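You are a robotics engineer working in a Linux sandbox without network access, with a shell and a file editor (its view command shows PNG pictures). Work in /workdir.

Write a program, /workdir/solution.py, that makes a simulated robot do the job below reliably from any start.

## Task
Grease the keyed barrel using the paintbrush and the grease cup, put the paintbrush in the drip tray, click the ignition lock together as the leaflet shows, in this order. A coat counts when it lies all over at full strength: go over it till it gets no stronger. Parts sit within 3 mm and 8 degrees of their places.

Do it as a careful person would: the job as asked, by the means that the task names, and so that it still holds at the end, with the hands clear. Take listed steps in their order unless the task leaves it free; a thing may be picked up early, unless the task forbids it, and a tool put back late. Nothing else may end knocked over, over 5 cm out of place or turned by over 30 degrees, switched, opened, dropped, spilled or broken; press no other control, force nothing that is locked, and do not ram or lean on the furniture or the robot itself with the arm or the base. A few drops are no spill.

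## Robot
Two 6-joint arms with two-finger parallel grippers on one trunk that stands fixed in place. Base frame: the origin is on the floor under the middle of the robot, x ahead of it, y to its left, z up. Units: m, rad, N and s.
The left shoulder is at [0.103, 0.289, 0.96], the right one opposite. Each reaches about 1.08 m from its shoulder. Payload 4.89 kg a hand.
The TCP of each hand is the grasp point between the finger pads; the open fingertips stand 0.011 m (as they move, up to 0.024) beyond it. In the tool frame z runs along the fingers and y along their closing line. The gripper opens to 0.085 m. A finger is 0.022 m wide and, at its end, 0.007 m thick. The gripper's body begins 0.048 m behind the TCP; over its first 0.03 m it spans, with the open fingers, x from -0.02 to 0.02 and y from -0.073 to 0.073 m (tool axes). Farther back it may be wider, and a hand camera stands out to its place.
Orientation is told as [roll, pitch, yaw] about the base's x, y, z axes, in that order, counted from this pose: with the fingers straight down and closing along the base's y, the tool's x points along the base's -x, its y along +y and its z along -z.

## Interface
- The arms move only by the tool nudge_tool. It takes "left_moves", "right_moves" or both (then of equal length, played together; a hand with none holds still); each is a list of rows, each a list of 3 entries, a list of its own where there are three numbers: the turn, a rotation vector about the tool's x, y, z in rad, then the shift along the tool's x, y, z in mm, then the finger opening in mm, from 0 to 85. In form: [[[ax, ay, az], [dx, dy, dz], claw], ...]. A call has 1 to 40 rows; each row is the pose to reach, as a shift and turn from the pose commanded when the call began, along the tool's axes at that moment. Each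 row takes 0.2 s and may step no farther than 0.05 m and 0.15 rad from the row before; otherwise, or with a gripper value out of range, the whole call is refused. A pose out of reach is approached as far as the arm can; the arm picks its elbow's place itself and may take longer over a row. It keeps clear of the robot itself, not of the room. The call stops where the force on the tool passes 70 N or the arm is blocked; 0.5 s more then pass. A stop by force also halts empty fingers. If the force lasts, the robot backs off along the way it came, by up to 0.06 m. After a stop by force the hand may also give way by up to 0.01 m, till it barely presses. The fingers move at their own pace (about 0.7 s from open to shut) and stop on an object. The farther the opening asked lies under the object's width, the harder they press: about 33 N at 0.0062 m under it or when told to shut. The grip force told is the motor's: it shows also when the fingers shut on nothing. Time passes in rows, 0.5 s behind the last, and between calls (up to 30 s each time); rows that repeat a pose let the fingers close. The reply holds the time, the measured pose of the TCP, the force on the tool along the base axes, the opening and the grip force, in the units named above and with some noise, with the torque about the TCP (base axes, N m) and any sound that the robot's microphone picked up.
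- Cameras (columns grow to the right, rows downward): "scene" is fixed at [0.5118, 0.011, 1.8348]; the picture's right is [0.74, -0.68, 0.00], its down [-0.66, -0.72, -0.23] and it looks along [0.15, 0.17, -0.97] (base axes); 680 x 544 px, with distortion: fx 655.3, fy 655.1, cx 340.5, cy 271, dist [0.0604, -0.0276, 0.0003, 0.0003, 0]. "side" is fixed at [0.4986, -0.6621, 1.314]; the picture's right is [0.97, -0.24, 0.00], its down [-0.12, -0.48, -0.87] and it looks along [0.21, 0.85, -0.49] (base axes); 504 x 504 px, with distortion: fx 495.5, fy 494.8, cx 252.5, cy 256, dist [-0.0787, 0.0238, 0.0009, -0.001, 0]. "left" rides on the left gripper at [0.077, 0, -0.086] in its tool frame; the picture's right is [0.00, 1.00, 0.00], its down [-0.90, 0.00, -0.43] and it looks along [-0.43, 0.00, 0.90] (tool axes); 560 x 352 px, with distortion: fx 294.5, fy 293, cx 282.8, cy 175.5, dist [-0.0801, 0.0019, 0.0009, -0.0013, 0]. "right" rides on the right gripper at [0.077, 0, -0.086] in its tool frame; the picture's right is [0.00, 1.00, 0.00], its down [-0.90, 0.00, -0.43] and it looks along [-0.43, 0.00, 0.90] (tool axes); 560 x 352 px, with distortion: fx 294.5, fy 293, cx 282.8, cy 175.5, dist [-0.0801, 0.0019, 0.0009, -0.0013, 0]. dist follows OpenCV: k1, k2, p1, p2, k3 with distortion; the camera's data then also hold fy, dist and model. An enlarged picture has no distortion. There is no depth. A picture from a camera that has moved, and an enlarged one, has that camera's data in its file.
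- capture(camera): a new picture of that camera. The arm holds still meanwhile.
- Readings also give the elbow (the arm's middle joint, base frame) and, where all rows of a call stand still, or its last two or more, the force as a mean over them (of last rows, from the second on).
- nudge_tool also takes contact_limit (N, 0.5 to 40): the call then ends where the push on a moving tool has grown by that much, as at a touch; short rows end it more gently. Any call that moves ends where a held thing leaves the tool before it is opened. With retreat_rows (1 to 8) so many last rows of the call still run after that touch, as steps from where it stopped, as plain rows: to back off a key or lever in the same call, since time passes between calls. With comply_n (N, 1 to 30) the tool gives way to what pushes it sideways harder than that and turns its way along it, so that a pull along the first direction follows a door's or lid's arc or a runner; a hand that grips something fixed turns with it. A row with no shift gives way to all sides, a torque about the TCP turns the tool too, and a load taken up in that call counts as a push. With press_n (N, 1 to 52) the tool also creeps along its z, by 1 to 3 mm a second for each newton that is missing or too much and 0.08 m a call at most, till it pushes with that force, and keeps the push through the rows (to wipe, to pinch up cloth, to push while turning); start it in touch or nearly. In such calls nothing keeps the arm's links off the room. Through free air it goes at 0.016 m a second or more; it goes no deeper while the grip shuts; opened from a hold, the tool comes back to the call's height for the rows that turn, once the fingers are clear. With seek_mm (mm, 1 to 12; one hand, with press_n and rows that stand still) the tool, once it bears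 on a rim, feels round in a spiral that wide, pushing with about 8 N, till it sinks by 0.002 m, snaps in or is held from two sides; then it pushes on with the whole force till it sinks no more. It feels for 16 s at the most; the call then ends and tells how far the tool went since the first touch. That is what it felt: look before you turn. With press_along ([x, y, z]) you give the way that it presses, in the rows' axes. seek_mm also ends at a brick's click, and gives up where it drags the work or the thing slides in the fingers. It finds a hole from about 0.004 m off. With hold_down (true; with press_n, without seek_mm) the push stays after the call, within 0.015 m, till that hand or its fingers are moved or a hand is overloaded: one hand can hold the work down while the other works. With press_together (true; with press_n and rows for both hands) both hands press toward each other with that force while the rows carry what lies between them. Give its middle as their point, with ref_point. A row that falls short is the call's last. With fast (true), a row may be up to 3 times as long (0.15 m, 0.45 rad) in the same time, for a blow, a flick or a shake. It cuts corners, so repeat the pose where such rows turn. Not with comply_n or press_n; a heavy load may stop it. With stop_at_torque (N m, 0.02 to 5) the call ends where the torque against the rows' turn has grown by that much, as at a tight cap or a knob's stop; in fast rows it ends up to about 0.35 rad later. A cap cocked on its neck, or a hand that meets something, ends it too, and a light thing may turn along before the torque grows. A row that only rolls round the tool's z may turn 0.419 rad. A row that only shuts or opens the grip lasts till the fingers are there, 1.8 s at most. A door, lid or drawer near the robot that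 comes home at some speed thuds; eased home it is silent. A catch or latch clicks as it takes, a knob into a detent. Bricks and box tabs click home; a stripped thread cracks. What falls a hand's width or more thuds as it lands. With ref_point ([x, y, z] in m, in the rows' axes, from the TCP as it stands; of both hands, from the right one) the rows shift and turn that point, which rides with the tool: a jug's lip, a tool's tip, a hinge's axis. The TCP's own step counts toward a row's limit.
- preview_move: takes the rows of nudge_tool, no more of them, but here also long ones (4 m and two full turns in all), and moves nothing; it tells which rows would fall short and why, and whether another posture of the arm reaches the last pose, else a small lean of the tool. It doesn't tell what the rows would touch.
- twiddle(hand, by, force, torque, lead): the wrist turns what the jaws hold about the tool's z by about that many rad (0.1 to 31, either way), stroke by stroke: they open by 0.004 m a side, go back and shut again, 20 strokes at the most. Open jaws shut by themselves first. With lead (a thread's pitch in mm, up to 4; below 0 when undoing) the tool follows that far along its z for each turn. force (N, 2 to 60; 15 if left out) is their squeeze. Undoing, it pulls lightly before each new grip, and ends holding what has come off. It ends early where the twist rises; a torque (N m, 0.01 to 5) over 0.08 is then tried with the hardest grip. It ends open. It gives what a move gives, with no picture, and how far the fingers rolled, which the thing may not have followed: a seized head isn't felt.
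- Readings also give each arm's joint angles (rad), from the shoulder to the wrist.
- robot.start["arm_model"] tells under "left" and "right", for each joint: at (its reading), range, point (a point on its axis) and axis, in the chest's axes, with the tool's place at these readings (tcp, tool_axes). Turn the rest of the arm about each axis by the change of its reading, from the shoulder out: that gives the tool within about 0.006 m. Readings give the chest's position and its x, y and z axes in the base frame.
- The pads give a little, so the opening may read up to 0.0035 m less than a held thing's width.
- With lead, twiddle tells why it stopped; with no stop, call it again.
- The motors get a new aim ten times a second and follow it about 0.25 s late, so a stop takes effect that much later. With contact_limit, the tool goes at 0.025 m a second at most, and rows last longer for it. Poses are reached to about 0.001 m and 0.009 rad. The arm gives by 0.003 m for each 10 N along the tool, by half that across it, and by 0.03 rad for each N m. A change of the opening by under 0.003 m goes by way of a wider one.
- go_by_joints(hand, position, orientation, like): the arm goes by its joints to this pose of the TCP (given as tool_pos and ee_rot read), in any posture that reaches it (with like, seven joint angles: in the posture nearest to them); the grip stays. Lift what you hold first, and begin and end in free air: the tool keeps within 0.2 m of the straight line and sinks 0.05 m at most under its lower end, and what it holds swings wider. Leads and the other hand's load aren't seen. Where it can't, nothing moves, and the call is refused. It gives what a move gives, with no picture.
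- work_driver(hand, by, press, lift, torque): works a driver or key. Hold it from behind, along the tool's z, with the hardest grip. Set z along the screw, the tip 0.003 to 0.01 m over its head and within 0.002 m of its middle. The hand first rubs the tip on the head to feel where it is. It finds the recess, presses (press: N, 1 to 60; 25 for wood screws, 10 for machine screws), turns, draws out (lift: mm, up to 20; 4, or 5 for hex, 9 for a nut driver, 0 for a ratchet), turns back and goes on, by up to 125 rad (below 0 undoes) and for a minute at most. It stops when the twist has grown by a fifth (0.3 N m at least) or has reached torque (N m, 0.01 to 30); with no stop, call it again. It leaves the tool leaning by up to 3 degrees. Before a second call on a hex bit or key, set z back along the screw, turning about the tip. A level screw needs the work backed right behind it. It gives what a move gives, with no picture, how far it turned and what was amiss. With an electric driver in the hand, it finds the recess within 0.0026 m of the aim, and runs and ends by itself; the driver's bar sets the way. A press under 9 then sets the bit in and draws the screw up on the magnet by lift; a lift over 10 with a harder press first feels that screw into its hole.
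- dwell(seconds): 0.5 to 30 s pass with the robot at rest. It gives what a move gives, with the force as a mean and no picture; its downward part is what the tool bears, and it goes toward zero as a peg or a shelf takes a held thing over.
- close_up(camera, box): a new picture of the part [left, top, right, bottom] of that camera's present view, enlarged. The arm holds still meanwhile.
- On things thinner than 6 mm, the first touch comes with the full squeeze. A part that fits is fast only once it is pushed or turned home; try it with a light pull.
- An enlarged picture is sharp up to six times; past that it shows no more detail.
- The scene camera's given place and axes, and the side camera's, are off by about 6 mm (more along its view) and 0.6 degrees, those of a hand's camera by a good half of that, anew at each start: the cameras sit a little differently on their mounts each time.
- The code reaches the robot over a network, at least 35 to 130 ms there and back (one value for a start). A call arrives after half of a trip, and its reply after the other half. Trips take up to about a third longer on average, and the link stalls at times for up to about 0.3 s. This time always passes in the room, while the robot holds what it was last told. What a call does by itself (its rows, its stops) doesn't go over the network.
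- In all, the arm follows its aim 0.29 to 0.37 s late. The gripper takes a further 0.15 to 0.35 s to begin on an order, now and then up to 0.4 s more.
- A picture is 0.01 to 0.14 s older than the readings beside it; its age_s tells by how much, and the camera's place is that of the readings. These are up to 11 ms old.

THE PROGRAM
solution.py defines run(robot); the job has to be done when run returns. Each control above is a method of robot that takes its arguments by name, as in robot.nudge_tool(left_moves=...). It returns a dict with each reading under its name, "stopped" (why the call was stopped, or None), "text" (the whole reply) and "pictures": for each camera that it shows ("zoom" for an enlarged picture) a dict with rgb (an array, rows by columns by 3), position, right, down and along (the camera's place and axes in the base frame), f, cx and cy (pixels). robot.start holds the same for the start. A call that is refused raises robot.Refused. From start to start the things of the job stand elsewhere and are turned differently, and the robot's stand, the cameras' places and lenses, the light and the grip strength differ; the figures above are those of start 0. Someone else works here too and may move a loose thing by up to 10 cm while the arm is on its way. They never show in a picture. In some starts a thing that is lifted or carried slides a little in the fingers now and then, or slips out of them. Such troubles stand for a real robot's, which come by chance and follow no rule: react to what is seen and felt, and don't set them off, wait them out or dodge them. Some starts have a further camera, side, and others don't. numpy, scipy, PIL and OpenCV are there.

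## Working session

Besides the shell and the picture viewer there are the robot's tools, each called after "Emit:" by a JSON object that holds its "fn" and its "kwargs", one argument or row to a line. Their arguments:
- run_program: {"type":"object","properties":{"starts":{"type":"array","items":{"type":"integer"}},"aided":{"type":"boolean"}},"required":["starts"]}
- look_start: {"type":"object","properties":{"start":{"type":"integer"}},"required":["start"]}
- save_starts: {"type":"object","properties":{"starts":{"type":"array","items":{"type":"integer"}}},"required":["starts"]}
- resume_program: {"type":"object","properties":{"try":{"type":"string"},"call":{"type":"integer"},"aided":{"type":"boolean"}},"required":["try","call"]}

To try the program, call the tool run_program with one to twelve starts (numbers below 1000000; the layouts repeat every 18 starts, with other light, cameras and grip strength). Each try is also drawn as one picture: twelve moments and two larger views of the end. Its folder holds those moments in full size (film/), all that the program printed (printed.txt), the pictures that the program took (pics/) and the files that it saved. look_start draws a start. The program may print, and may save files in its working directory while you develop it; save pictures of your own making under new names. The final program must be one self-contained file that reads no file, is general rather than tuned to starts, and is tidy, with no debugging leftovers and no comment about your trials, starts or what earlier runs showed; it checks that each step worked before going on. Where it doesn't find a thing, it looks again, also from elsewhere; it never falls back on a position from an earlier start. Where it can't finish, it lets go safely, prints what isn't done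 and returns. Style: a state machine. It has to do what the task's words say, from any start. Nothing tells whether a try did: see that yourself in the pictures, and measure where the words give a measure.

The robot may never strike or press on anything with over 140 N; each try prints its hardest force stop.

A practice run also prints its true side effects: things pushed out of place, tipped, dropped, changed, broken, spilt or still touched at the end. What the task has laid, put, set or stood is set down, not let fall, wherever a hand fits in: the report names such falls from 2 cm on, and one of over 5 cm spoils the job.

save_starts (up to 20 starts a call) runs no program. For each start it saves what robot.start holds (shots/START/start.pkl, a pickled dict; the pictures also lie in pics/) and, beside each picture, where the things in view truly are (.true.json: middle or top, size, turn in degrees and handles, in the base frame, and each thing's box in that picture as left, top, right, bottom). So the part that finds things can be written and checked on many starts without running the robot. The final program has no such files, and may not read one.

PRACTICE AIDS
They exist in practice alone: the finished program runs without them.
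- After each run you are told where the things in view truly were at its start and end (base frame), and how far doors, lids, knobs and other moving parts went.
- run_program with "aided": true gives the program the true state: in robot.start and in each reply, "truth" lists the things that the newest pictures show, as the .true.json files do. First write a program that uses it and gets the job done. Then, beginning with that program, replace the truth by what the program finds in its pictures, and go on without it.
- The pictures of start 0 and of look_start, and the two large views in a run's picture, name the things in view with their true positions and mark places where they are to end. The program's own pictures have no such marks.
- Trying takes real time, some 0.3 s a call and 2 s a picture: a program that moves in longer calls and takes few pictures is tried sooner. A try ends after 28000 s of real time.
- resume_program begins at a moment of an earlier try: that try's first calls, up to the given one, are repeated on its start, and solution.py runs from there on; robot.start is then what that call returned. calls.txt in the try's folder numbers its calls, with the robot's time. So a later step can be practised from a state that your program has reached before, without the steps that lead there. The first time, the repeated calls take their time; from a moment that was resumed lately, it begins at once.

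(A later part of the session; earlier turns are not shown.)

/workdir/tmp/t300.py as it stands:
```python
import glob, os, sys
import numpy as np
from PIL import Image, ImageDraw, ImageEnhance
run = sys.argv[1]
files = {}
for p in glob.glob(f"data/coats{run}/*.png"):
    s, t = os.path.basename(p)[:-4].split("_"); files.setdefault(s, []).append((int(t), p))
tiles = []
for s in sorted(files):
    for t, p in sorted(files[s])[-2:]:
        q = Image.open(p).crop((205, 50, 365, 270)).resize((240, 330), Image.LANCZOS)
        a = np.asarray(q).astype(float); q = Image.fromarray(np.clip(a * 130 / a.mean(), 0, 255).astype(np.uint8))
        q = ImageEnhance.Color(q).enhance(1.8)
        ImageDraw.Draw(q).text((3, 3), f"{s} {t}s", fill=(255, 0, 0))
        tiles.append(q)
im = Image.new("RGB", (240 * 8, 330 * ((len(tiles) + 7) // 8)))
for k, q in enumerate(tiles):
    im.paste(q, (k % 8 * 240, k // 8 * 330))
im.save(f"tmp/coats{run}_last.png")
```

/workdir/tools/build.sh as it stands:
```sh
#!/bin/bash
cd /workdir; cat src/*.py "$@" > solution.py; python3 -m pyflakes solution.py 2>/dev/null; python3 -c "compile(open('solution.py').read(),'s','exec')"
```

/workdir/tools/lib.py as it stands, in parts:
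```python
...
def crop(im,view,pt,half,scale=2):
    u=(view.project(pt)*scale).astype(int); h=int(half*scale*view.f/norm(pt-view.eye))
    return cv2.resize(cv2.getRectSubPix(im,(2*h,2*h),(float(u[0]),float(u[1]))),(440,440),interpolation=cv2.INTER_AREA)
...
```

View /workdir/tmp/o.jpg

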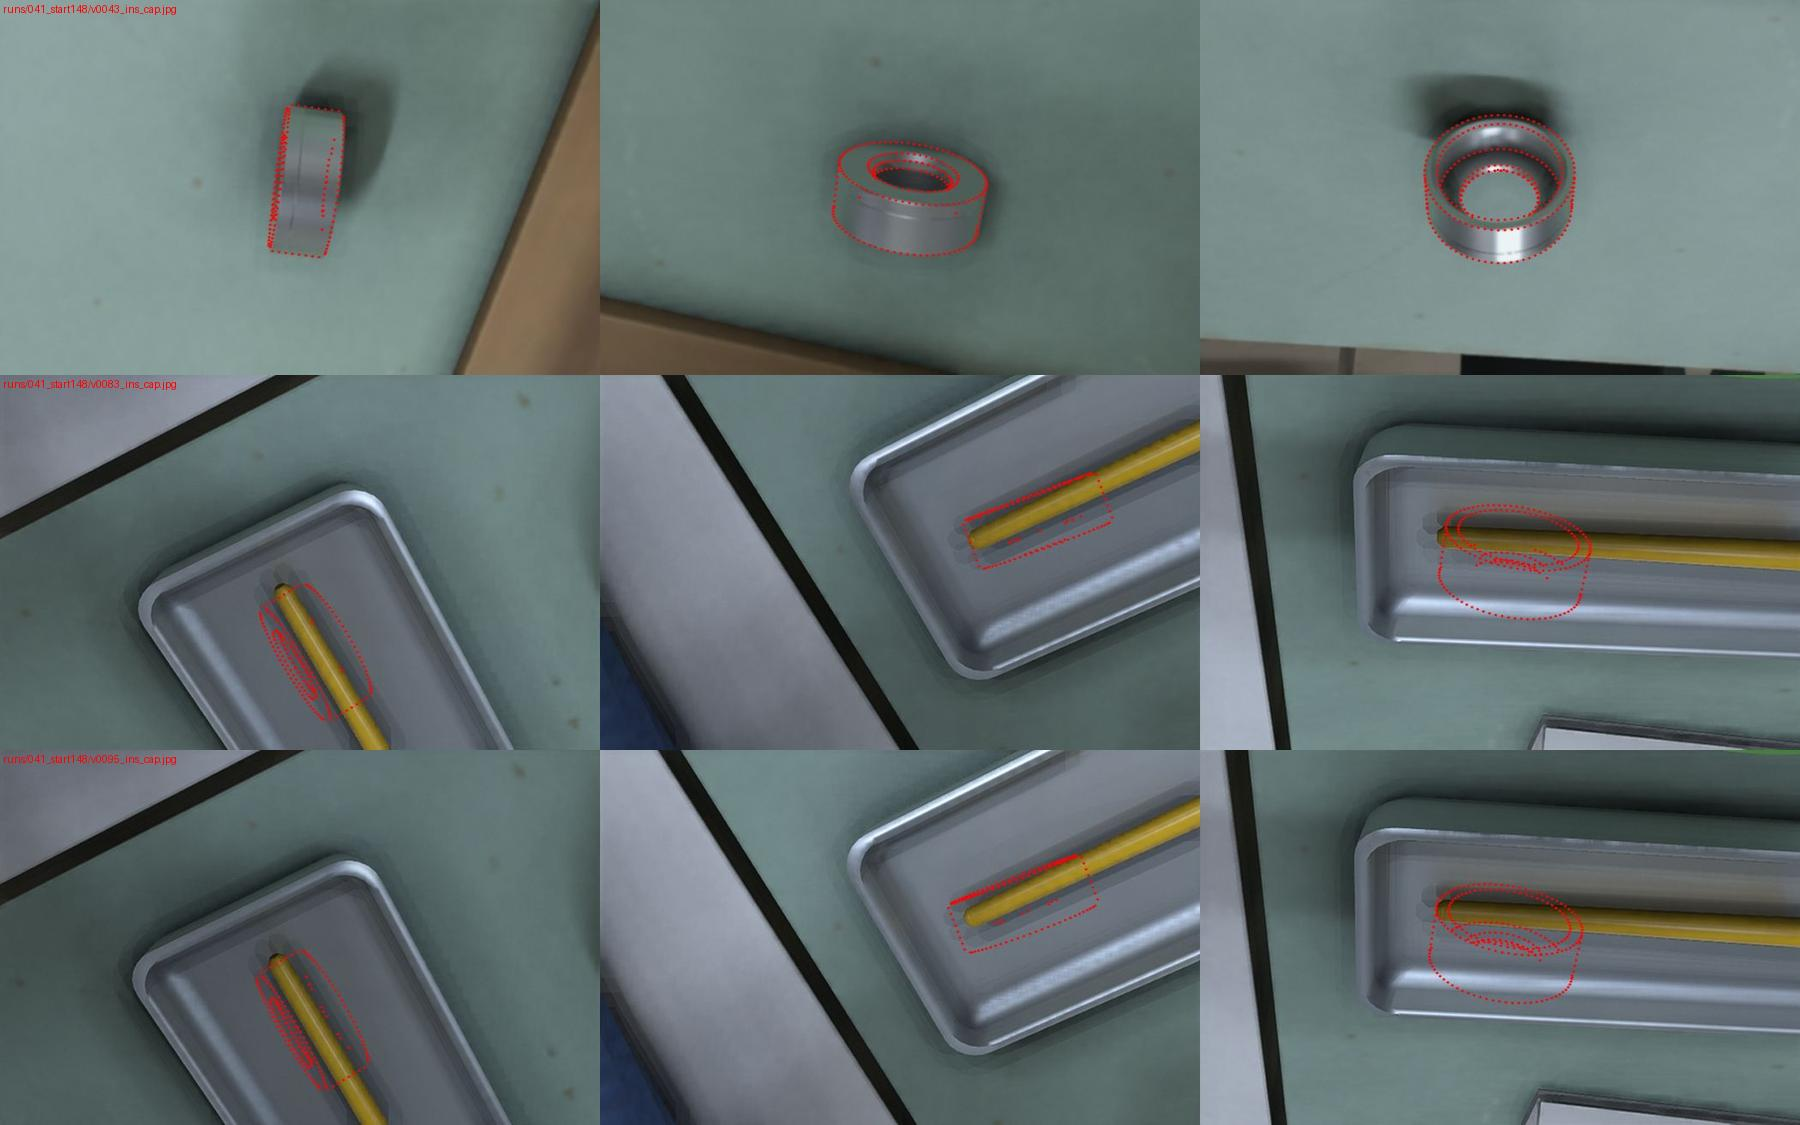

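```bash
cd /workdir; tools/build.sh; awk 'length>120' solution.py; wc -l solution.py; cp solution.py data/plain_r42.py; rm -rf data/src_r42; cp -r src data/src_r42; diff data/plain_r39.py solution.py; grep -n -i -E "open\(|truth|pickle|imwrite|debug|trial|start [0-9]" solution.py
```

```text
2326 solution.py
589a590,593
>     def on_edge(self, pose):
>         """Whether it is flat and stands on its rim at this pose, so that from above it is little more than lines."""
>         return self.shape.high[2] < self.shape.high[0] and abs(pose[2, 2]) < 0.5
> 
1548a1553
> LIKELY = 0.66                   # a sighting with less than this share of a sure score is passed over
1583a1589,1595
>     def end_on(self, arm, point, axis, screens):
>         """A hand pose for a slanting view of the point along a level axis, from either end; or None."""
>         ways = [bearing(axis) + end + aside * DEG for aside in (0, 30, -30) for end in (0, np.pi)]
>         hands = (arm.camera.hand_pose(point, 230, hand_axes(way, 25 * DEG, way)) for way in ways)
>         return next((hand for hand in hands if arm.reaches(hand) and self.pilot.clearance(arm, [hand]) > 8
>                      and in_sight([point], carry(hand @ arm.camera.mount, (0, 0, 0)), screens).all()), None)
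> 
1686c1698
<         self.try_places(thing, self.places(thing, overview), 0.66 * thing.sure)
---
>         self.try_places(thing, self.places(thing, overview), LIKELY * thing.sure)
1691,1692c1703,1704
<         """A sighting of the thing near a guessed pose, from two close views."""
<         point = carry(guess, thing.shape.middle)
---
>         """A sighting of the thing near a guessed pose, from two close views; and a third if it seems to be on edge."""
>         point, half = carry(guess, thing.shape.middle), min(thing.shape.radius + 16, 130)
1694c1706
<         views = [self.peer(arm, hand, point, min(thing.shape.radius + 16, 130))
---
>         views = [self.peer(arm, hand, point, half)
1696c1708,1715
<         return self.identify(thing, guess, views, screens, arm.camera.bench_tint)
---
>         seen = self.identify(thing, guess, views, screens, arm.camera.bench_tint)
>         if seen.score > LIKELY * thing.sure and thing.on_edge(seen.pose):
>             point = carry(seen.pose, thing.shape.middle)
>             hand = self.end_on(arm, point, seen.pose[:3, 2], screens)
>             if hand is not None:
>                 views.append(self.peer(arm, hand, point, half))
>                 seen = self.identify(thing, seen.pose, views, screens, arm.camera.bench_tint)
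>         return seen
```

Emit:
{"fn": "run_program", "kwargs": {
  "starts": [163,164,165,166,167,169,170,171,172,174,176,177]
}}

```text
start 163: the program ran to its end; ended at 852 s after 471 calls; force stops 0; side effects: none; picture: runs/042_start163/film.png
truly, at the start (base frame, m): paintbrush middle [0.741, -0.044, 0.765], turned 90.0 degrees; keyed barrel middle [0.722, 0.118, 0.77], turned -64.0 degrees; grease cup middle [0.834, -0.182, 0.766], turned 36.0 degrees; drip tray top [0.964, -0.054, 0.744], turned -94.0 degrees; switch base middle [0.858, 0.197, 0.76], turned 22.0 degrees; contact rotor middle [0.8, -0.03, 0.749], turned 121.0 degrees; detent ring middle [0.847, 0.081, 0.754], turned -160.0 degrees; ignition housing middle [0.731, 0.273, 0.761], turned 21.0 degrees; face cap middle [0.827, 0.317, 0.745], turned 93.0 degrees
truly, at the end (base frame, m): paintbrush middle [0.961, -0.052, 0.747], turned 87.0 degrees; keyed barrel middle [0.866, 0.034, 0.808], turned -90.0 degrees; grease cup middle [0.834, -0.182, 0.766], turned 36.0 degrees; drip tray top [0.96, -0.053, 0.744], turned -93.0 degrees; switch base middle [0.858, 0.034, 0.762], turned -89.0 degrees; contact rotor middle [0.866, 0.034, 0.773], turned 111.0 degrees; detent ring middle [0.866, 0.034, 0.778], turned -139.0 degrees; ignition housing middle [0.866, 0.034, 0.79], turned 91.0 degrees; face cap middle [0.866, 0.034, 0.808], turned 105.0 degrees
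    0 s  ORIENT
   48 s  SURVEY
  162 s  MAKE_READY
  162 s  TAKE_BRUSH
  201 s  TAKE_BARREL
  216 s  GREASE
  265 s  GREASE
  312 s  GREASE
  373 s  GREASE
  418 s  STOW_BRUSH
  433 s  STAND_BARREL
  461 s  SURVEY
  504 s  FIT_PART
  552 s  SURVEY
  563 s  FIT_PART
  606 s  SURVEY
  619 s  FIT_PART
  662 s  SURVEY
  675 s  FIT_PART
  712 s  SURVEY
  728 s  FIT_PART
  776 s  SURVEY
  790 s  FIT_PART
  840 s  SURVEY
the job is done

start 164: the program ran to its end; ended at 808 s after 408 calls; force stops 0; side effects: none; picture: runs/042_start164/film.png
truly, at the start (base frame, m): paintbrush middle [0.691, -0.144, 0.765], turned 90.0 degrees; keyed barrel middle [0.646, 0.075, 0.77], turned -141.0 degrees; grease cup middle [0.808, -0.236, 0.766], turned -142.0 degrees; drip tray top [0.931, -0.12, 0.744], turned 93.0 degrees; switch base middle [0.655, 0.233, 0.752], turned 49.0 degrees; contact rotor middle [0.924, 0.086, 0.749], turned 7.0 degrees; detent ring middle [0.863, 0.218, 0.75], turned -159.0 degrees; ignition housing middle [0.822, 0.125, 0.769], turned 179.0 degrees; face cap middle [0.666, -0.165, 0.752], turned 18.0 degrees
truly, at the end (base frame, m): paintbrush middle [0.93, -0.118, 0.747], turned 93.0 degrees; keyed barrel middle [0.817, -0.067, 0.808], turned -89.0 degrees; grease cup middle [0.808, -0.236, 0.766], turned -142.0 degrees; drip tray top [0.932, -0.12, 0.744], turned 93.0 degrees; switch base middle [0.809, -0.067, 0.762], turned -89.0 degrees; contact rotor middle [0.817, -0.067, 0.773], turned -17.0 degrees; detent ring middle [0.817, -0.067, 0.778], turned 169.0 degrees; ignition housing middle [0.817, -0.067, 0.79], turned -89.0 degrees; face cap middle [0.817, -0.067, 0.808], turned 31.0 degrees
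    0 s  ORIENT
   43 s  SURVEY
  146 s  MAKE_READY
  146 s  TAKE_BRUSH
  182 s  TAKE_BARREL
  198 s  GREASE
  248 s  GREASE
  296 s  GREASE
  361 s  GREASE
  407 s  STOW_BRUSH
  422 s  STAND_BARREL
  451 s  SURVEY
  489 s  FIT_PART
  528 s  SURVEY
  539 s  FIT_PART
  577 s  SURVEY
  593 s  FIT_PART
  630 s  SURVEY
  644 s  FIT_PART
  684 s  SURVEY
  696 s  FIT_PART
  742 s  SURVEY
  753 s  FIT_PART
  796 s  SURVEY
the job is done

start 165: the program ran to its end; ended at 1116 s after 571 calls; force stops 0; side effects: none; picture: runs/042_start165/film.png
truly, at the start (base frame, m): paintbrush middle [0.691, 0.006, 0.765], turned 90.0 degrees; keyed barrel middle [0.933, 0.249, 0.77], turned -116.0 degrees; grease cup middle [0.806, -0.107, 0.766], turned -90.0 degrees; drip tray top [0.918, -0.007, 0.744], turned -90.0 degrees; switch base middle [0.638, -0.019, 0.752], turned -167.0 degrees; contact rotor middle [0.832, -0.057, 0.751], turned -8.0 degrees; detent ring middle [0.639, 0.188, 0.744], turned 150.0 degrees; ignition housing middle [0.659, 0.306, 0.761], turned 52.0 degrees; face cap middle [0.76, 0.106, 0.751], turned -177.0 degrees
truly, at the end (base frame, m): paintbrush middle [0.923, -0.004, 0.747], turned 93.0 degrees; keyed barrel middle [0.817, 0.083, 0.808], turned -89.0 degrees; grease cup middle [0.806, -0.108, 0.766], turned -90.0 degrees; drip tray top [0.915, -0.007, 0.744], turned -89.0 degrees; switch base middle [0.809, 0.083, 0.762], turned -90.0 degrees; contact rotor middle [0.817, 0.083, 0.773], turned -53.0 degrees; detent ring middle [0.817, 0.083, 0.778], turned 91.0 degrees; ignition housing middle [0.817, 0.083, 0.79], turned 91.0 degrees; face cap middle [0.817, 0.083, 0.808], turned 137.0 degrees
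    0 s  ORIENT
   39 s  SURVEY
  168 s  MAKE_READY
  168 s  TAKE_BRUSH
  201 s  TAKE_BARREL
  212 s  GREASE
  260 s  GREASE
  305 s  GREASE
trouble: the keyed barrel slipped out of the left hand
  361 s  RECOVER
  383 s  SURVEY
  414 s  MAKE_READY
  466 s  TAKE_BRUSH
  485 s  TAKE_BARREL
  497 s  GREASE
  561 s  GREASE
  623 s  STOW_BRUSH
  636 s  STAND_BARREL
  660 s  SURVEY
  697 s  FIT_PART
  737 s  SURVEY
  748 s  FIT_PART
  895 s  SURVEY
  908 s  FIT_PART
  946 s  SURVEY
  960 s  FIT_PART
  992 s  SURVEY
 1003 s  FIT_PART
 1047 s  SURVEY
 1059 s  FIT_PART
 1101 s  SURVEY
the job is done

start 166: the program ran to its end; ended at 778 s after 412 calls; force stops 0; side effects: none; picture: runs/042_start166/film.png
truly, at the start (base frame, m): paintbrush middle [0.641, -0.094, 0.765], turned 90.0 degrees; keyed barrel middle [0.912, 0.188, 0.77], turned -105.0 degrees; grease cup middle [0.737, -0.204, 0.766], turned 131.0 degrees; drip tray top [0.868, -0.107, 0.744], turned -90.0 degrees; switch base middle [0.735, 0.216, 0.76], turned 62.0 degrees; contact rotor middle [0.641, 0.19, 0.749], turned 10.0 degrees; detent ring middle [0.868, 0.122, 0.744], turned -5.0 degrees; ignition housing middle [0.594, 0.126, 0.761], turned -101.0 degrees; face cap middle [0.805, -0.046, 0.755], turned -5.0 degrees
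truly, at the end (base frame, m): paintbrush middle [0.868, -0.103, 0.747], turned 89.0 degrees; keyed barrel middle [0.766, -0.017, 0.808], turned 93.0 degrees; grease cup middle [0.737, -0.204, 0.766], turned 131.0 degrees; drip tray top [0.869, -0.107, 0.744], turned -90.0 degrees; switch base middle [0.759, -0.017, 0.762], turned -88.0 degrees; contact rotor middle [0.766, -0.017, 0.773], turned 12.0 degrees; detent ring middle [0.766, -0.017, 0.778], turned -68.0 degrees; ignition housing middle [0.766, -0.017, 0.79], turned -87.0 degrees; face cap middle [0.766, -0.017, 0.808], turned -15.0 degrees
    0 s  ORIENT
   43 s  SURVEY
  141 s  MAKE_READY
  141 s  TAKE_BRUSH
  170 s  TAKE_BARREL
  182 s  GREASE
  228 s  GREASE
  272 s  GREASE
  332 s  GREASE
  381 s  STOW_BRUSH
  397 s  STAND_BARREL
  421 s  SURVEY
  460 s  FIT_PART
  505 s  SURVEY
  518 s  FIT_PART
  555 s  SURVEY
  568 s  FIT_PART
  606 s  SURVEY
  617 s  FIT_PART
  651 s  SURVEY
  662 s  FIT_PART
  708 s  SURVEY
  720 s  FIT_PART
  764 s  SURVEY
the job is done

start 167: the program ran to its end; ended at 1514 s after 827 calls; force stops 0; side effects: none; picture: runs/042_start167/film.png
truly, at the start (base frame, m): paintbrush middle [0.641, -0.094, 0.765], turned 90.0 degrees; keyed barrel middle [0.756, -0.008, 0.764], turned -9.0 degrees; grease cup middle [0.724, -0.212, 0.766], turned -95.0 degrees; drip tray top [0.865, -0.105, 0.744], turned -91.0 degrees; switch base middle [0.733, 0.107, 0.76], turned 58.0 degrees; contact rotor middle [0.792, -0.097, 0.751], turned -1.0 degrees; detent ring middle [0.596, 0.084, 0.744], turned -12.0 degrees; ignition housing middle [0.619, 0.267, 0.761], turned -175.0 degrees; face cap middle [0.884, 0.164, 0.745], turned 9.0 degrees
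truly, at the end (base frame, m): paintbrush middle [0.862, -0.106, 0.747], turned 87.0 degrees; keyed barrel middle [0.766, -0.018, 0.808], turned 88.0 degrees; grease cup middle [0.724, -0.212, 0.766], turned -95.0 degrees; drip tray top [0.865, -0.105, 0.744], turned -90.0 degrees; switch base middle [0.759, -0.018, 0.762], turned -90.0 degrees; contact rotor middle [0.766, -0.018, 0.773], turned 64.0 degrees; detent ring middle [0.766, -0.018, 0.778], turned -68.0 degrees; ignition housing middle [0.766, -0.018, 0.79], turned 88.0 degrees; face cap middle [0.766, -0.018, 0.808], turned 11.0 degrees
    0 s  ORIENT
   49 s  SURVEY
  150 s  MAKE_READY
trouble: the keyed barrel slipped out of the left hand
  234 s  RECOVER
  236 s  SURVEY
  252 s  MAKE_READY
trouble: the keyed barrel slipped out of the left hand
  271 s  RECOVER
  273 s  SURVEY
  288 s  MAKE_READY
  347 s  TAKE_BRUSH
  382 s  TAKE_BARREL
  395 s  GREASE
  446 s  GREASE
trouble: the keyed barrel slipped out of the left hand
  452 s  RECOVER
  470 s  SURVEY
  509 s  MAKE_READY
  509 s  TAKE_BRUSH
  525 s  TAKE_BARREL
  538 s  GREASE
  596 s  GREASE
trouble: the keyed barrel slipped out of the left hand
  663 s  RECOVER
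  679 s  SURVEY
  723 s  MAKE_READY
  723 s  TAKE_BRUSH
  742 s  TAKE_BARREL
  756 s  GREASE
  820 s  GREASE
  887 s  STOW_BRUSH
  900 s  STAND_BARREL
  933 s  SURVEY
  973 s  FIT_PART
 1014 s  SURVEY
 1027 s  FIT_PART
 1117 s  SURVEY
 1131 s  FIT_PART
trouble: the detent ring is no longer where it was
 1142 s  RECOVER
 1144 s  SURVEY
 1163 s  FIT_PART
 1200 s  SURVEY
 1213 s  FIT_PART
 1266 s  SURVEY
 1279 s  FIT_PART
 1321 s  SURVEY
 1333 s  FIT_PART
trouble: the keyed barrel slipped out of the left hand
 1349 s  RECOVER
 1351 s  SURVEY
 1374 s  FIT_PART
trouble: the keyed barrel slipped out of the left hand
 1387 s  RECOVER
 1389 s  SURVEY
 1404 s  FIT_PART
 1501 s  SURVEY
the job is done

start 169: the program ran to its end; ended at 785 s after 400 calls; force stops 0; side effects: none; picture: runs/042_start169/film.png
truly, at the start (base frame, m): paintbrush middle [0.641, -0.044, 0.765], turned 90.0 degrees; keyed barrel middle [0.806, 0.082, 0.78], turned -54.0 degrees; grease cup middle [0.772, -0.148, 0.766], turned -81.0 degrees; drip tray top [0.874, -0.048, 0.744], turned -91.0 degrees; switch base middle [0.777, -0.017, 0.762], turned -77.0 degrees; contact rotor middle [0.791, 0.223, 0.757], turned 45.0 degrees; detent ring middle [0.683, 0.054, 0.744], turned 71.0 degrees; ignition housing middle [0.884, 0.168, 0.761], turned -108.0 degrees; face cap middle [0.65, 0.184, 0.745], turned -164.0 degrees
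truly, at the end (base frame, m): paintbrush middle [0.873, -0.047, 0.748], turned 90.0 degrees; keyed barrel middle [0.766, 0.033, 0.808], turned -87.0 degrees; grease cup middle [0.772, -0.148, 0.766], turned -81.0 degrees; drip tray top [0.873, -0.048, 0.744], turned -91.0 degrees; switch base middle [0.758, 0.033, 0.762], turned -89.0 degrees; contact rotor middle [0.766, 0.033, 0.773], turned 34.0 degrees; detent ring middle [0.766, 0.034, 0.778], turned 88.0 degrees; ignition housing middle [0.766, 0.033, 0.79], turned -88.0 degrees; face cap middle [0.766, 0.033, 0.808], turned -135.0 degrees
    0 s  ORIENT
   41 s  SURVEY
  150 s  MAKE_READY
  150 s  TAKE_BARREL
  165 s  TAKE_BRUSH
  193 s  GREASE
  239 s  GREASE
  285 s  GREASE
  346 s  GREASE
  391 s  STOW_BRUSH
  407 s  STAND_BARREL
  435 s  SURVEY
  472 s  FIT_PART
  510 s  SURVEY
  521 s  FIT_PART
  558 s  SURVEY
  571 s  FIT_PART
  611 s  SURVEY
  622 s  FIT_PART
  658 s  SURVEY
  670 s  FIT_PART
  716 s  SURVEY
  727 s  FIT_PART
  771 s  SURVEY
the job is done

start 170: the program ran to its end; ended at 870 s after 428 calls; force stops 0; side effects: none; picture: runs/042_start170/film.png
truly, at the start (base frame, m): paintbrush middle [0.491, -0.044, 0.765], turned 90.0 degrees; keyed barrel middle [0.722, 0.178, 0.77], turned -37.0 degrees; grease cup middle [0.586, -0.142, 0.766], turned -65.0 degrees; drip tray top [0.724, -0.045, 0.744], turned -89.0 degrees; switch base middle [0.563, 0.096, 0.761], turned 68.0 degrees; contact rotor middle [0.454, 0.209, 0.749], turned 153.0 degrees; detent ring middle [0.657, 0.086, 0.75], turned -118.0 degrees; ignition housing middle [0.471, 0.298, 0.761], turned 175.0 degrees; face cap middle [0.632, -0.026, 0.755], turned 134.0 degrees; black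 lever middle [0.716, 0.351, 0.759], turned -90.0 degrees
truly, at the end (base frame, m): paintbrush middle [0.723, -0.043, 0.748], turned 91.0 degrees; keyed barrel middle [0.616, 0.033, 0.808], turned -89.0 degrees; grease cup middle [0.586, -0.142, 0.766], turned -65.0 degrees; drip tray top [0.725, -0.045, 0.744], turned -89.0 degrees; switch base middle [0.608, 0.033, 0.762], turned -89.0 degrees; contact rotor middle [0.616, 0.033, 0.773], turned 133.0 degrees; detent ring middle [0.616, 0.033, 0.778], turned -15.0 degrees; ignition housing middle [0.616, 0.033, 0.79], turned 91.0 degrees; face cap middle [0.616, 0.033, 0.808], turned -177.0 degrees; white lever middle [0.716, 0.427, 0.759], turned -90.0 degrees
    0 s  ORIENT
   40 s  SURVEY
  146 s  MAKE_READY
  146 s  TAKE_BRUSH
  178 s  TAKE_BARREL
  190 s  GREASE
  240 s  GREASE
  289 s  GREASE
  349 s  GREASE
  397 s  STOW_BRUSH
  412 s  STAND_BARREL
  439 s  SURVEY
  476 s  FIT_PART
  517 s  SURVEY
  528 s  FIT_PART
  571 s  SURVEY
  582 s  FIT_PART
trouble: the left hand did not get hold of the detent ring
  600 s  RECOVER
  603 s  SURVEY
  621 s  FIT_PART
  661 s  SURVEY
  674 s  FIT_PART
trouble: the ignition housing is no longer where it was
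  681 s  RECOVER
  684 s  SURVEY
  700 s  FIT_PART
  745 s  SURVEY
  756 s  FIT_PART
  802 s  SURVEY
  813 s  FIT_PART
  858 s  SURVEY
the job is done

start 171: the program ran to its end; ended at 851 s after 425 calls; force stops 0; side effects: none; picture: runs/042_start171/film.png
truly, at the start (base frame, m): paintbrush middle [0.691, -0.094, 0.765], turned 90.0 degrees; keyed barrel middle [0.883, 0.173, 0.778], turned -76.0 degrees; grease cup middle [0.773, -0.21, 0.766], turned -23.0 degrees; drip tray top [0.918, -0.107, 0.744], turned -90.0 degrees; switch base middle [0.681, 0.206, 0.752], turned 3.0 degrees; contact rotor middle [0.836, -0.095, 0.751], turned 7.0 degrees; detent ring middle [0.729, -0.028, 0.744], turned -132.0 degrees; ignition housing middle [0.634, 0.087, 0.761], turned 157.0 degrees; face cap middle [0.769, 0.237, 0.749], turned 29.0 degrees
truly, at the end (base frame, m): paintbrush middle [0.924, -0.108, 0.748], turned 90.0 degrees; keyed barrel middle [0.815, -0.017, 0.808], turned -92.0 degrees; grease cup middle [0.773, -0.21, 0.766], turned -23.0 degrees; drip tray top [0.919, -0.107, 0.744], turned -90.0 degrees; switch base middle [0.808, -0.017, 0.762], turned -91.0 degrees; contact rotor middle [0.815, -0.017, 0.773], turned -179.0 degrees; detent ring middle [0.815, -0.017, 0.778], turned -79.0 degrees; ignition housing middle [0.815, -0.017, 0.79], turned 88.0 degrees; face cap middle [0.815, -0.017, 0.808], turned -93.0 degrees
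    0 s  ORIENT
   41 s  SURVEY
  150 s  MAKE_READY
  150 s  TAKE_BRUSH
  182 s  TAKE_BARREL
  193 s  GREASE
  242 s  GREASE
  289 s  GREASE
  352 s  GREASE
  398 s  STOW_BRUSH
  413 s  STAND_BARREL
  439 s  SURVEY
  475 s  FIT_PART
  512 s  SURVEY
  524 s  FIT_PART
  615 s  SURVEY
  629 s  FIT_PART
  667 s  SURVEY
  679 s  FIT_PART
  720 s  SURVEY
  732 s  FIT_PART
  783 s  SURVEY
  797 s  FIT_PART
  839 s  SURVEY
the job is done

start 172: the program ran to its end; ended at 849 s after 426 calls; force stops 0; side effects: none; picture: runs/042_start172/film.png
truly, at the start (base frame, m): paintbrush middle [0.741, -0.044, 0.765], turned 90.0 degrees; keyed barrel middle [0.752, 0.115, 0.77], turned 2.0 degrees; grease cup middle [0.838, -0.165, 0.766], turned -89.0 degrees; drip tray top [0.986, -0.068, 0.744], turned -82.0 degrees; switch base middle [0.673, 0.058, 0.752], turned 145.0 degrees; contact rotor middle [0.736, 0.236, 0.749], turned 7.0 degrees; detent ring middle [0.797, 0.073, 0.744], turned -126.0 degrees; ignition housing middle [1.004, 0.186, 0.761], turned 13.0 degrees; face cap middle [0.879, -0.046, 0.752], turned -144.0 degrees
truly, at the end (base frame, m): paintbrush middle [0.997, -0.065, 0.747], turned 100.0 degrees; keyed barrel middle [0.865, 0.033, 0.808], turned -90.0 degrees; grease cup middle [0.838, -0.165, 0.766], turned -89.0 degrees; drip tray top [0.983, -0.069, 0.744], turned -81.0 degrees; switch base middle [0.858, 0.033, 0.762], turned -90.0 degrees; contact rotor middle [0.865, 0.033, 0.773], turned -4.0 degrees; detent ring middle [0.865, 0.032, 0.778], turned -75.0 degrees; ignition housing middle [0.865, 0.033, 0.79], turned 90.0 degrees; face cap middle [0.865, 0.033, 0.808], turned -110.0 degrees
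    0 s  ORIENT
   40 s  SURVEY
  151 s  MAKE_READY
  151 s  TAKE_BRUSH
  185 s  TAKE_BARREL
  200 s  GREASE
  245 s  GREASE
  290 s  GREASE
  348 s  GREASE
trouble: the keyed barrel slipped out of the left hand
  358 s  RECOVER
  372 s  SURVEY
  410 s  MAKE_READY
  410 s  TAKE_BRUSH
  425 s  TAKE_BARREL
  438 s  GREASE
  455 s  STOW_BRUSH
  471 s  STAND_BARREL
  500 s  SURVEY
  536 s  FIT_PART
  576 s  SURVEY
  589 s  FIT_PART
  624 s  SURVEY
  635 s  FIT_PART
  671 s  SURVEY
  687 s  FIT_PART
  731 s  SURVEY
  742 s  FIT_PART
  784 s  SURVEY
  795 s  FIT_PART
  837 s  SURVEY
the job is done

start 174: the program ran to its end; ended at 1034 s after 559 calls; force stops 0; side effects: none; picture: runs/042_start174/film.png
truly, at the start (base frame, m): paintbrush middle [0.691, 0.056, 0.765], turned 90.0 degrees; keyed barrel middle [0.649, 0.227, 0.77], turned 120.0 degrees; grease cup middle [0.813, -0.065, 0.766], turned -90.0 degrees; drip tray top [0.924, 0.041, 0.744], turned -94.0 degrees; switch base middle [0.658, 0.422, 0.752], turned 119.0 degrees; contact rotor middle [0.628, 0.071, 0.749], turned 129.0 degrees; detent ring middle [0.844, 0.195, 0.753], turned 173.0 degrees; ignition housing middle [0.934, 0.258, 0.761], turned 105.0 degrees; face cap middle [0.824, 0.438, 0.745], turned -21.0 degrees
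truly, at the end (base frame, m): paintbrush middle [0.924, 0.042, 0.747], turned 88.0 degrees; keyed barrel middle [0.817, 0.133, 0.808], turned 91.0 degrees; grease cup middle [0.813, -0.065, 0.766], turned -90.0 degrees; drip tray top [0.92, 0.041, 0.744], turned -92.0 degrees; switch base middle [0.809, 0.133, 0.762], turned -90.0 degrees; contact rotor middle [0.816, 0.133, 0.773], turned 146.0 degrees; detent ring middle [0.816, 0.133, 0.778], turned -170.0 degrees; ignition housing middle [0.817, 0.133, 0.79], turned 91.0 degrees; face cap middle [0.817, 0.133, 0.808], turned 45.0 degrees
    0 s  ORIENT
   44 s  SURVEY
  161 s  MAKE_READY
  161 s  TAKE_BRUSH
  202 s  TAKE_BARREL
  219 s  GREASE
trouble: the keyed barrel slipped out of the left hand
  249 s  RECOVER
  271 s  SURVEY
  304 s  MAKE_READY
  363 s  TAKE_BRUSH
  380 s  TAKE_BARREL
  393 s  GREASE
  456 s  GREASE
  521 s  GREASE
  564 s  GREASE
  630 s  STOW_BRUSH
  645 s  STAND_BARREL
  674 s  SURVEY
  714 s  FIT_PART
  752 s  SURVEY
  762 s  FIT_PART
  801 s  SURVEY
  814 s  FIT_PART
  848 s  SURVEY
  863 s  FIT_PART
  902 s  SURVEY
  915 s  FIT_PART
  962 s  SURVEY
  973 s  FIT_PART
 1019 s  SURVEY
the job is done

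start 176: the program ran to its end; ended at 1327 s after 712 calls; force stops 0; side effects: none; picture: runs/042_start176/film.png
truly, at the start (base frame, m): paintbrush middle [0.741, -0.044, 0.765], turned 90.0 degrees; keyed barrel middle [0.679, 0.185, 0.77], turned 23.0 degrees; grease cup middle [0.841, -0.158, 0.766], turned 78.0 degrees; drip tray top [0.968, -0.057, 0.744], turned -90.0 degrees; switch base middle [0.734, 0.279, 0.752], turned 85.0 degrees; contact rotor middle [0.996, 0.164, 0.749], turned 130.0 degrees; detent ring middle [0.949, 0.257, 0.748], turned 0.0 degrees; ignition housing middle [0.874, 0.184, 0.769], turned -78.0 degrees; face cap middle [0.735, 0.167, 0.745], turned 0.0 degrees
truly, at the end (base frame, m): paintbrush middle [0.976, -0.054, 0.748], turned 91.0 degrees; keyed barrel middle [0.865, 0.033, 0.808], turned 90.0 degrees; grease cup middle [0.841, -0.158, 0.766], turned 78.0 degrees; drip tray top [0.964, -0.057, 0.744], turned -89.0 degrees; switch base middle [0.858, 0.033, 0.762], turned -91.0 degrees; contact rotor middle [0.866, 0.033, 0.773], turned 122.0 degrees; detent ring middle [0.865, 0.033, 0.778], turned -35.0 degrees; ignition housing middle [0.865, 0.033, 0.79], turned -90.0 degrees; face cap middle [0.865, 0.033, 0.808], turned 31.0 degrees
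    0 s  ORIENT
   46 s  SURVEY
  155 s  MAKE_READY
  155 s  TAKE_BRUSH
  187 s  TAKE_BARREL
  202 s  GREASE
  256 s  GREASE
  305 s  GREASE
  365 s  GREASE
trouble: the keyed barrel slipped out of the left hand
  397 s  RECOVER
  420 s  SURVEY
  448 s  MAKE_READY
trouble: the keyed barrel slipped out of the left hand
  473 s  RECOVER
  476 s  SURVEY
  498 s  MAKE_READY
  569 s  TAKE_BRUSH
  602 s  TAKE_BARREL
  616 s  GREASE
trouble: the keyed barrel slipped out of the left hand
  636 s  RECOVER
  652 s  SURVEY
  699 s  MAKE_READY
  699 s  TAKE_BRUSH
  717 s  TAKE_BARREL
  728 s  GREASE
  746 s  STOW_BRUSH
  761 s  STAND_BARREL
  788 s  SURVEY
  829 s  FIT_PART
  885 s  SURVEY
  899 s  FIT_PART
  990 s  SURVEY
 1003 s  FIT_PART
 1096 s  SURVEY
 1111 s  FIT_PART
 1150 s  SURVEY
 1164 s  FIT_PART
trouble: the face cap slipped out of the left hand
 1188 s  RECOVER
 1191 s  SURVEY
 1209 s  FIT_PART
 1253 s  SURVEY
 1266 s  FIT_PART
 1313 s  SURVEY
the job is done

start 177: the program ran to its end; ended at 899 s after 479 calls; force stops 0; side effects: none; picture: runs/042_start177/film.png
truly, at the start (base frame, m): paintbrush middle [0.591, 0.006, 0.765], turned 90.0 degrees; keyed barrel middle [0.674, 0.126, 0.78], turned 31.0 degrees; grease cup middle [0.706, -0.092, 0.766], turned 34.0 degrees; drip tray top [0.861, 0.029, 0.744], turned -87.0 degrees; switch base middle [0.692, 0.424, 0.752], turned -145.0 degrees; contact rotor middle [0.572, 0.235, 0.749], turned 48.0 degrees; detent ring middle [0.723, 0.352, 0.744], turned -30.0 degrees; ignition housing middle [0.845, 0.254, 0.761], turned -84.0 degrees; face cap middle [0.682, 0.26, 0.753], turned -135.0 degrees
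truly, at the end (base frame, m): paintbrush middle [0.865, 0.028, 0.748], turned 93.0 degrees; keyed barrel middle [0.717, 0.083, 0.808], turned -89.0 degrees; grease cup middle [0.706, -0.092, 0.766], turned 34.0 degrees; drip tray top [0.861, 0.029, 0.744], turned -87.0 degrees; switch base middle [0.709, 0.083, 0.762], turned -88.0 degrees; contact rotor middle [0.717, 0.083, 0.773], turned 39.0 degrees; detent ring middle [0.717, 0.083, 0.778], turned -125.0 degrees; ignition housing middle [0.717, 0.083, 0.79], turned -89.0 degrees; face cap middle [0.717, 0.083, 0.808], turned 146.0 degrees
    0 s  ORIENT
   42 s  SURVEY
  162 s  MAKE_READY
  162 s  TAKE_BARREL
  179 s  TAKE_BRUSH
  218 s  GREASE
  266 s  GREASE
  314 s  GREASE
  385 s  GREASE
  433 s  STOW_BRUSH
  448 s  STAND_BARREL
  476 s  SURVEY
  517 s  FIT_PART
trouble: the switch base is no longer where it was
  524 s  RECOVER
  527 s  SURVEY
  548 s  FIT_PART
  587 s  SURVEY
  599 s  FIT_PART
  646 s  SURVEY
  658 s  FIT_PART
  697 s  SURVEY
  712 s  FIT_PART
  769 s  SURVEY
  780 s  FIT_PART
  825 s  SURVEY
  838 s  FIT_PART
  884 s  SURVEY
the job is done
```

```bash
cd /workdir; export OMP_NUM_THREADS=1; python3 tools/coats.py 042 | grep -v runs; python3 tmp/t300.py 042; python3 - <<'EOF'
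import glob
from PIL import Image, ImageDraw
fs = sorted(glob.glob('runs/042_start*/film.png'))
im = Image.new('RGB', (500 * 4, 400 * 3))
for k, f in enumerate(fs):
    q = Image.open(f).convert('RGB').crop((70, 600, 570, 1000)); ImageDraw.Draw(q).text((4, 4), f[14:17], fill=(255, 0, 0))
    im.paste(q, (k % 4 * 500, k // 4 * 400))
im.save('tmp/ends042.png')
EOF
grep -c "slipped" runs/042_start*/printed.txt; cat runs/042_start*/printed.txt | grep trouble | sort | uniq -c; cmp solution.py runs/042_start163/solution.py && echo same
```

```text
[(265.7, 1657), (312.2, 1657), (373.5, 1652), (418.5, 1654)]
[(249.0, 1660), (296.4, 1660), (361.6, 1687), (407.2, 1657)]
[(260.9, 1657), (305.4, 1685), (507.7, 1657), (516.3, 1657), (561.5, 1680), (623.1, 1654)]
[(228.9, 1662), (272.7, 1677), (332.4, 1693), (381.2, 1660)]
[(446.4, 1693), (546.9, 1695), (555.4, 1693), (596.8, 1687), (764.0, 1664), (772.5, 1664), (820.4, 1662), (887.0, 1660)]
[(239.8, 1657), (285.9, 1657), (346.1, 1654), (391.3, 1660)]
[(240.6, 1687), (289.1, 1677), (349.9, 1657), (397.4, 1654)]
[(242.3, 1660), (289.3, 1660), (351.9, 1657), (398.2, 1660)]
[(245.4, 1685), (290.1, 1654), (348.3, 1657), (446.6, 1682), (455.4, 1682)]
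[(404.4, 1667), (413.3, 1695), (456.4, 1664), (521.7, 1664), (564.0, 1662), (630.2, 1690)]
[(256.1, 1682), (305.4, 1657), (365.0, 1657), (628.7, 1685), (737.7, 1654), (746.3, 1654)]
[(266.3, 1657), (314.4, 1660), (385.9, 1660), (433.8, 1657)]
runs/042_start163/printed.txt:0
runs/042_start164/printed.txt:0
runs/042_start165/printed.txt:1
runs/042_start166/printed.txt:0
runs/042_start167/printed.txt:6
runs/042_start169/printed.txt:0
runs/042_start170/printed.txt:0
runs/042_start171/printed.txt:0
runs/042_start172/printed.txt:1
runs/042_start174/printed.txt:1
runs/042_start176/printed.txt:4
runs/042_start177/printed.txt:0
      1 trouble: the detent ring is no longer where it was
      1 trouble: the face cap slipped out of the left hand
      1 trouble: the ignition housing is no longer where it was
     12 trouble: the keyed barrel slipped out of the left hand
      1 trouble: the left hand did not get hold of the detent ring
      1 trouble: the switch base is no longer where it was
same
```

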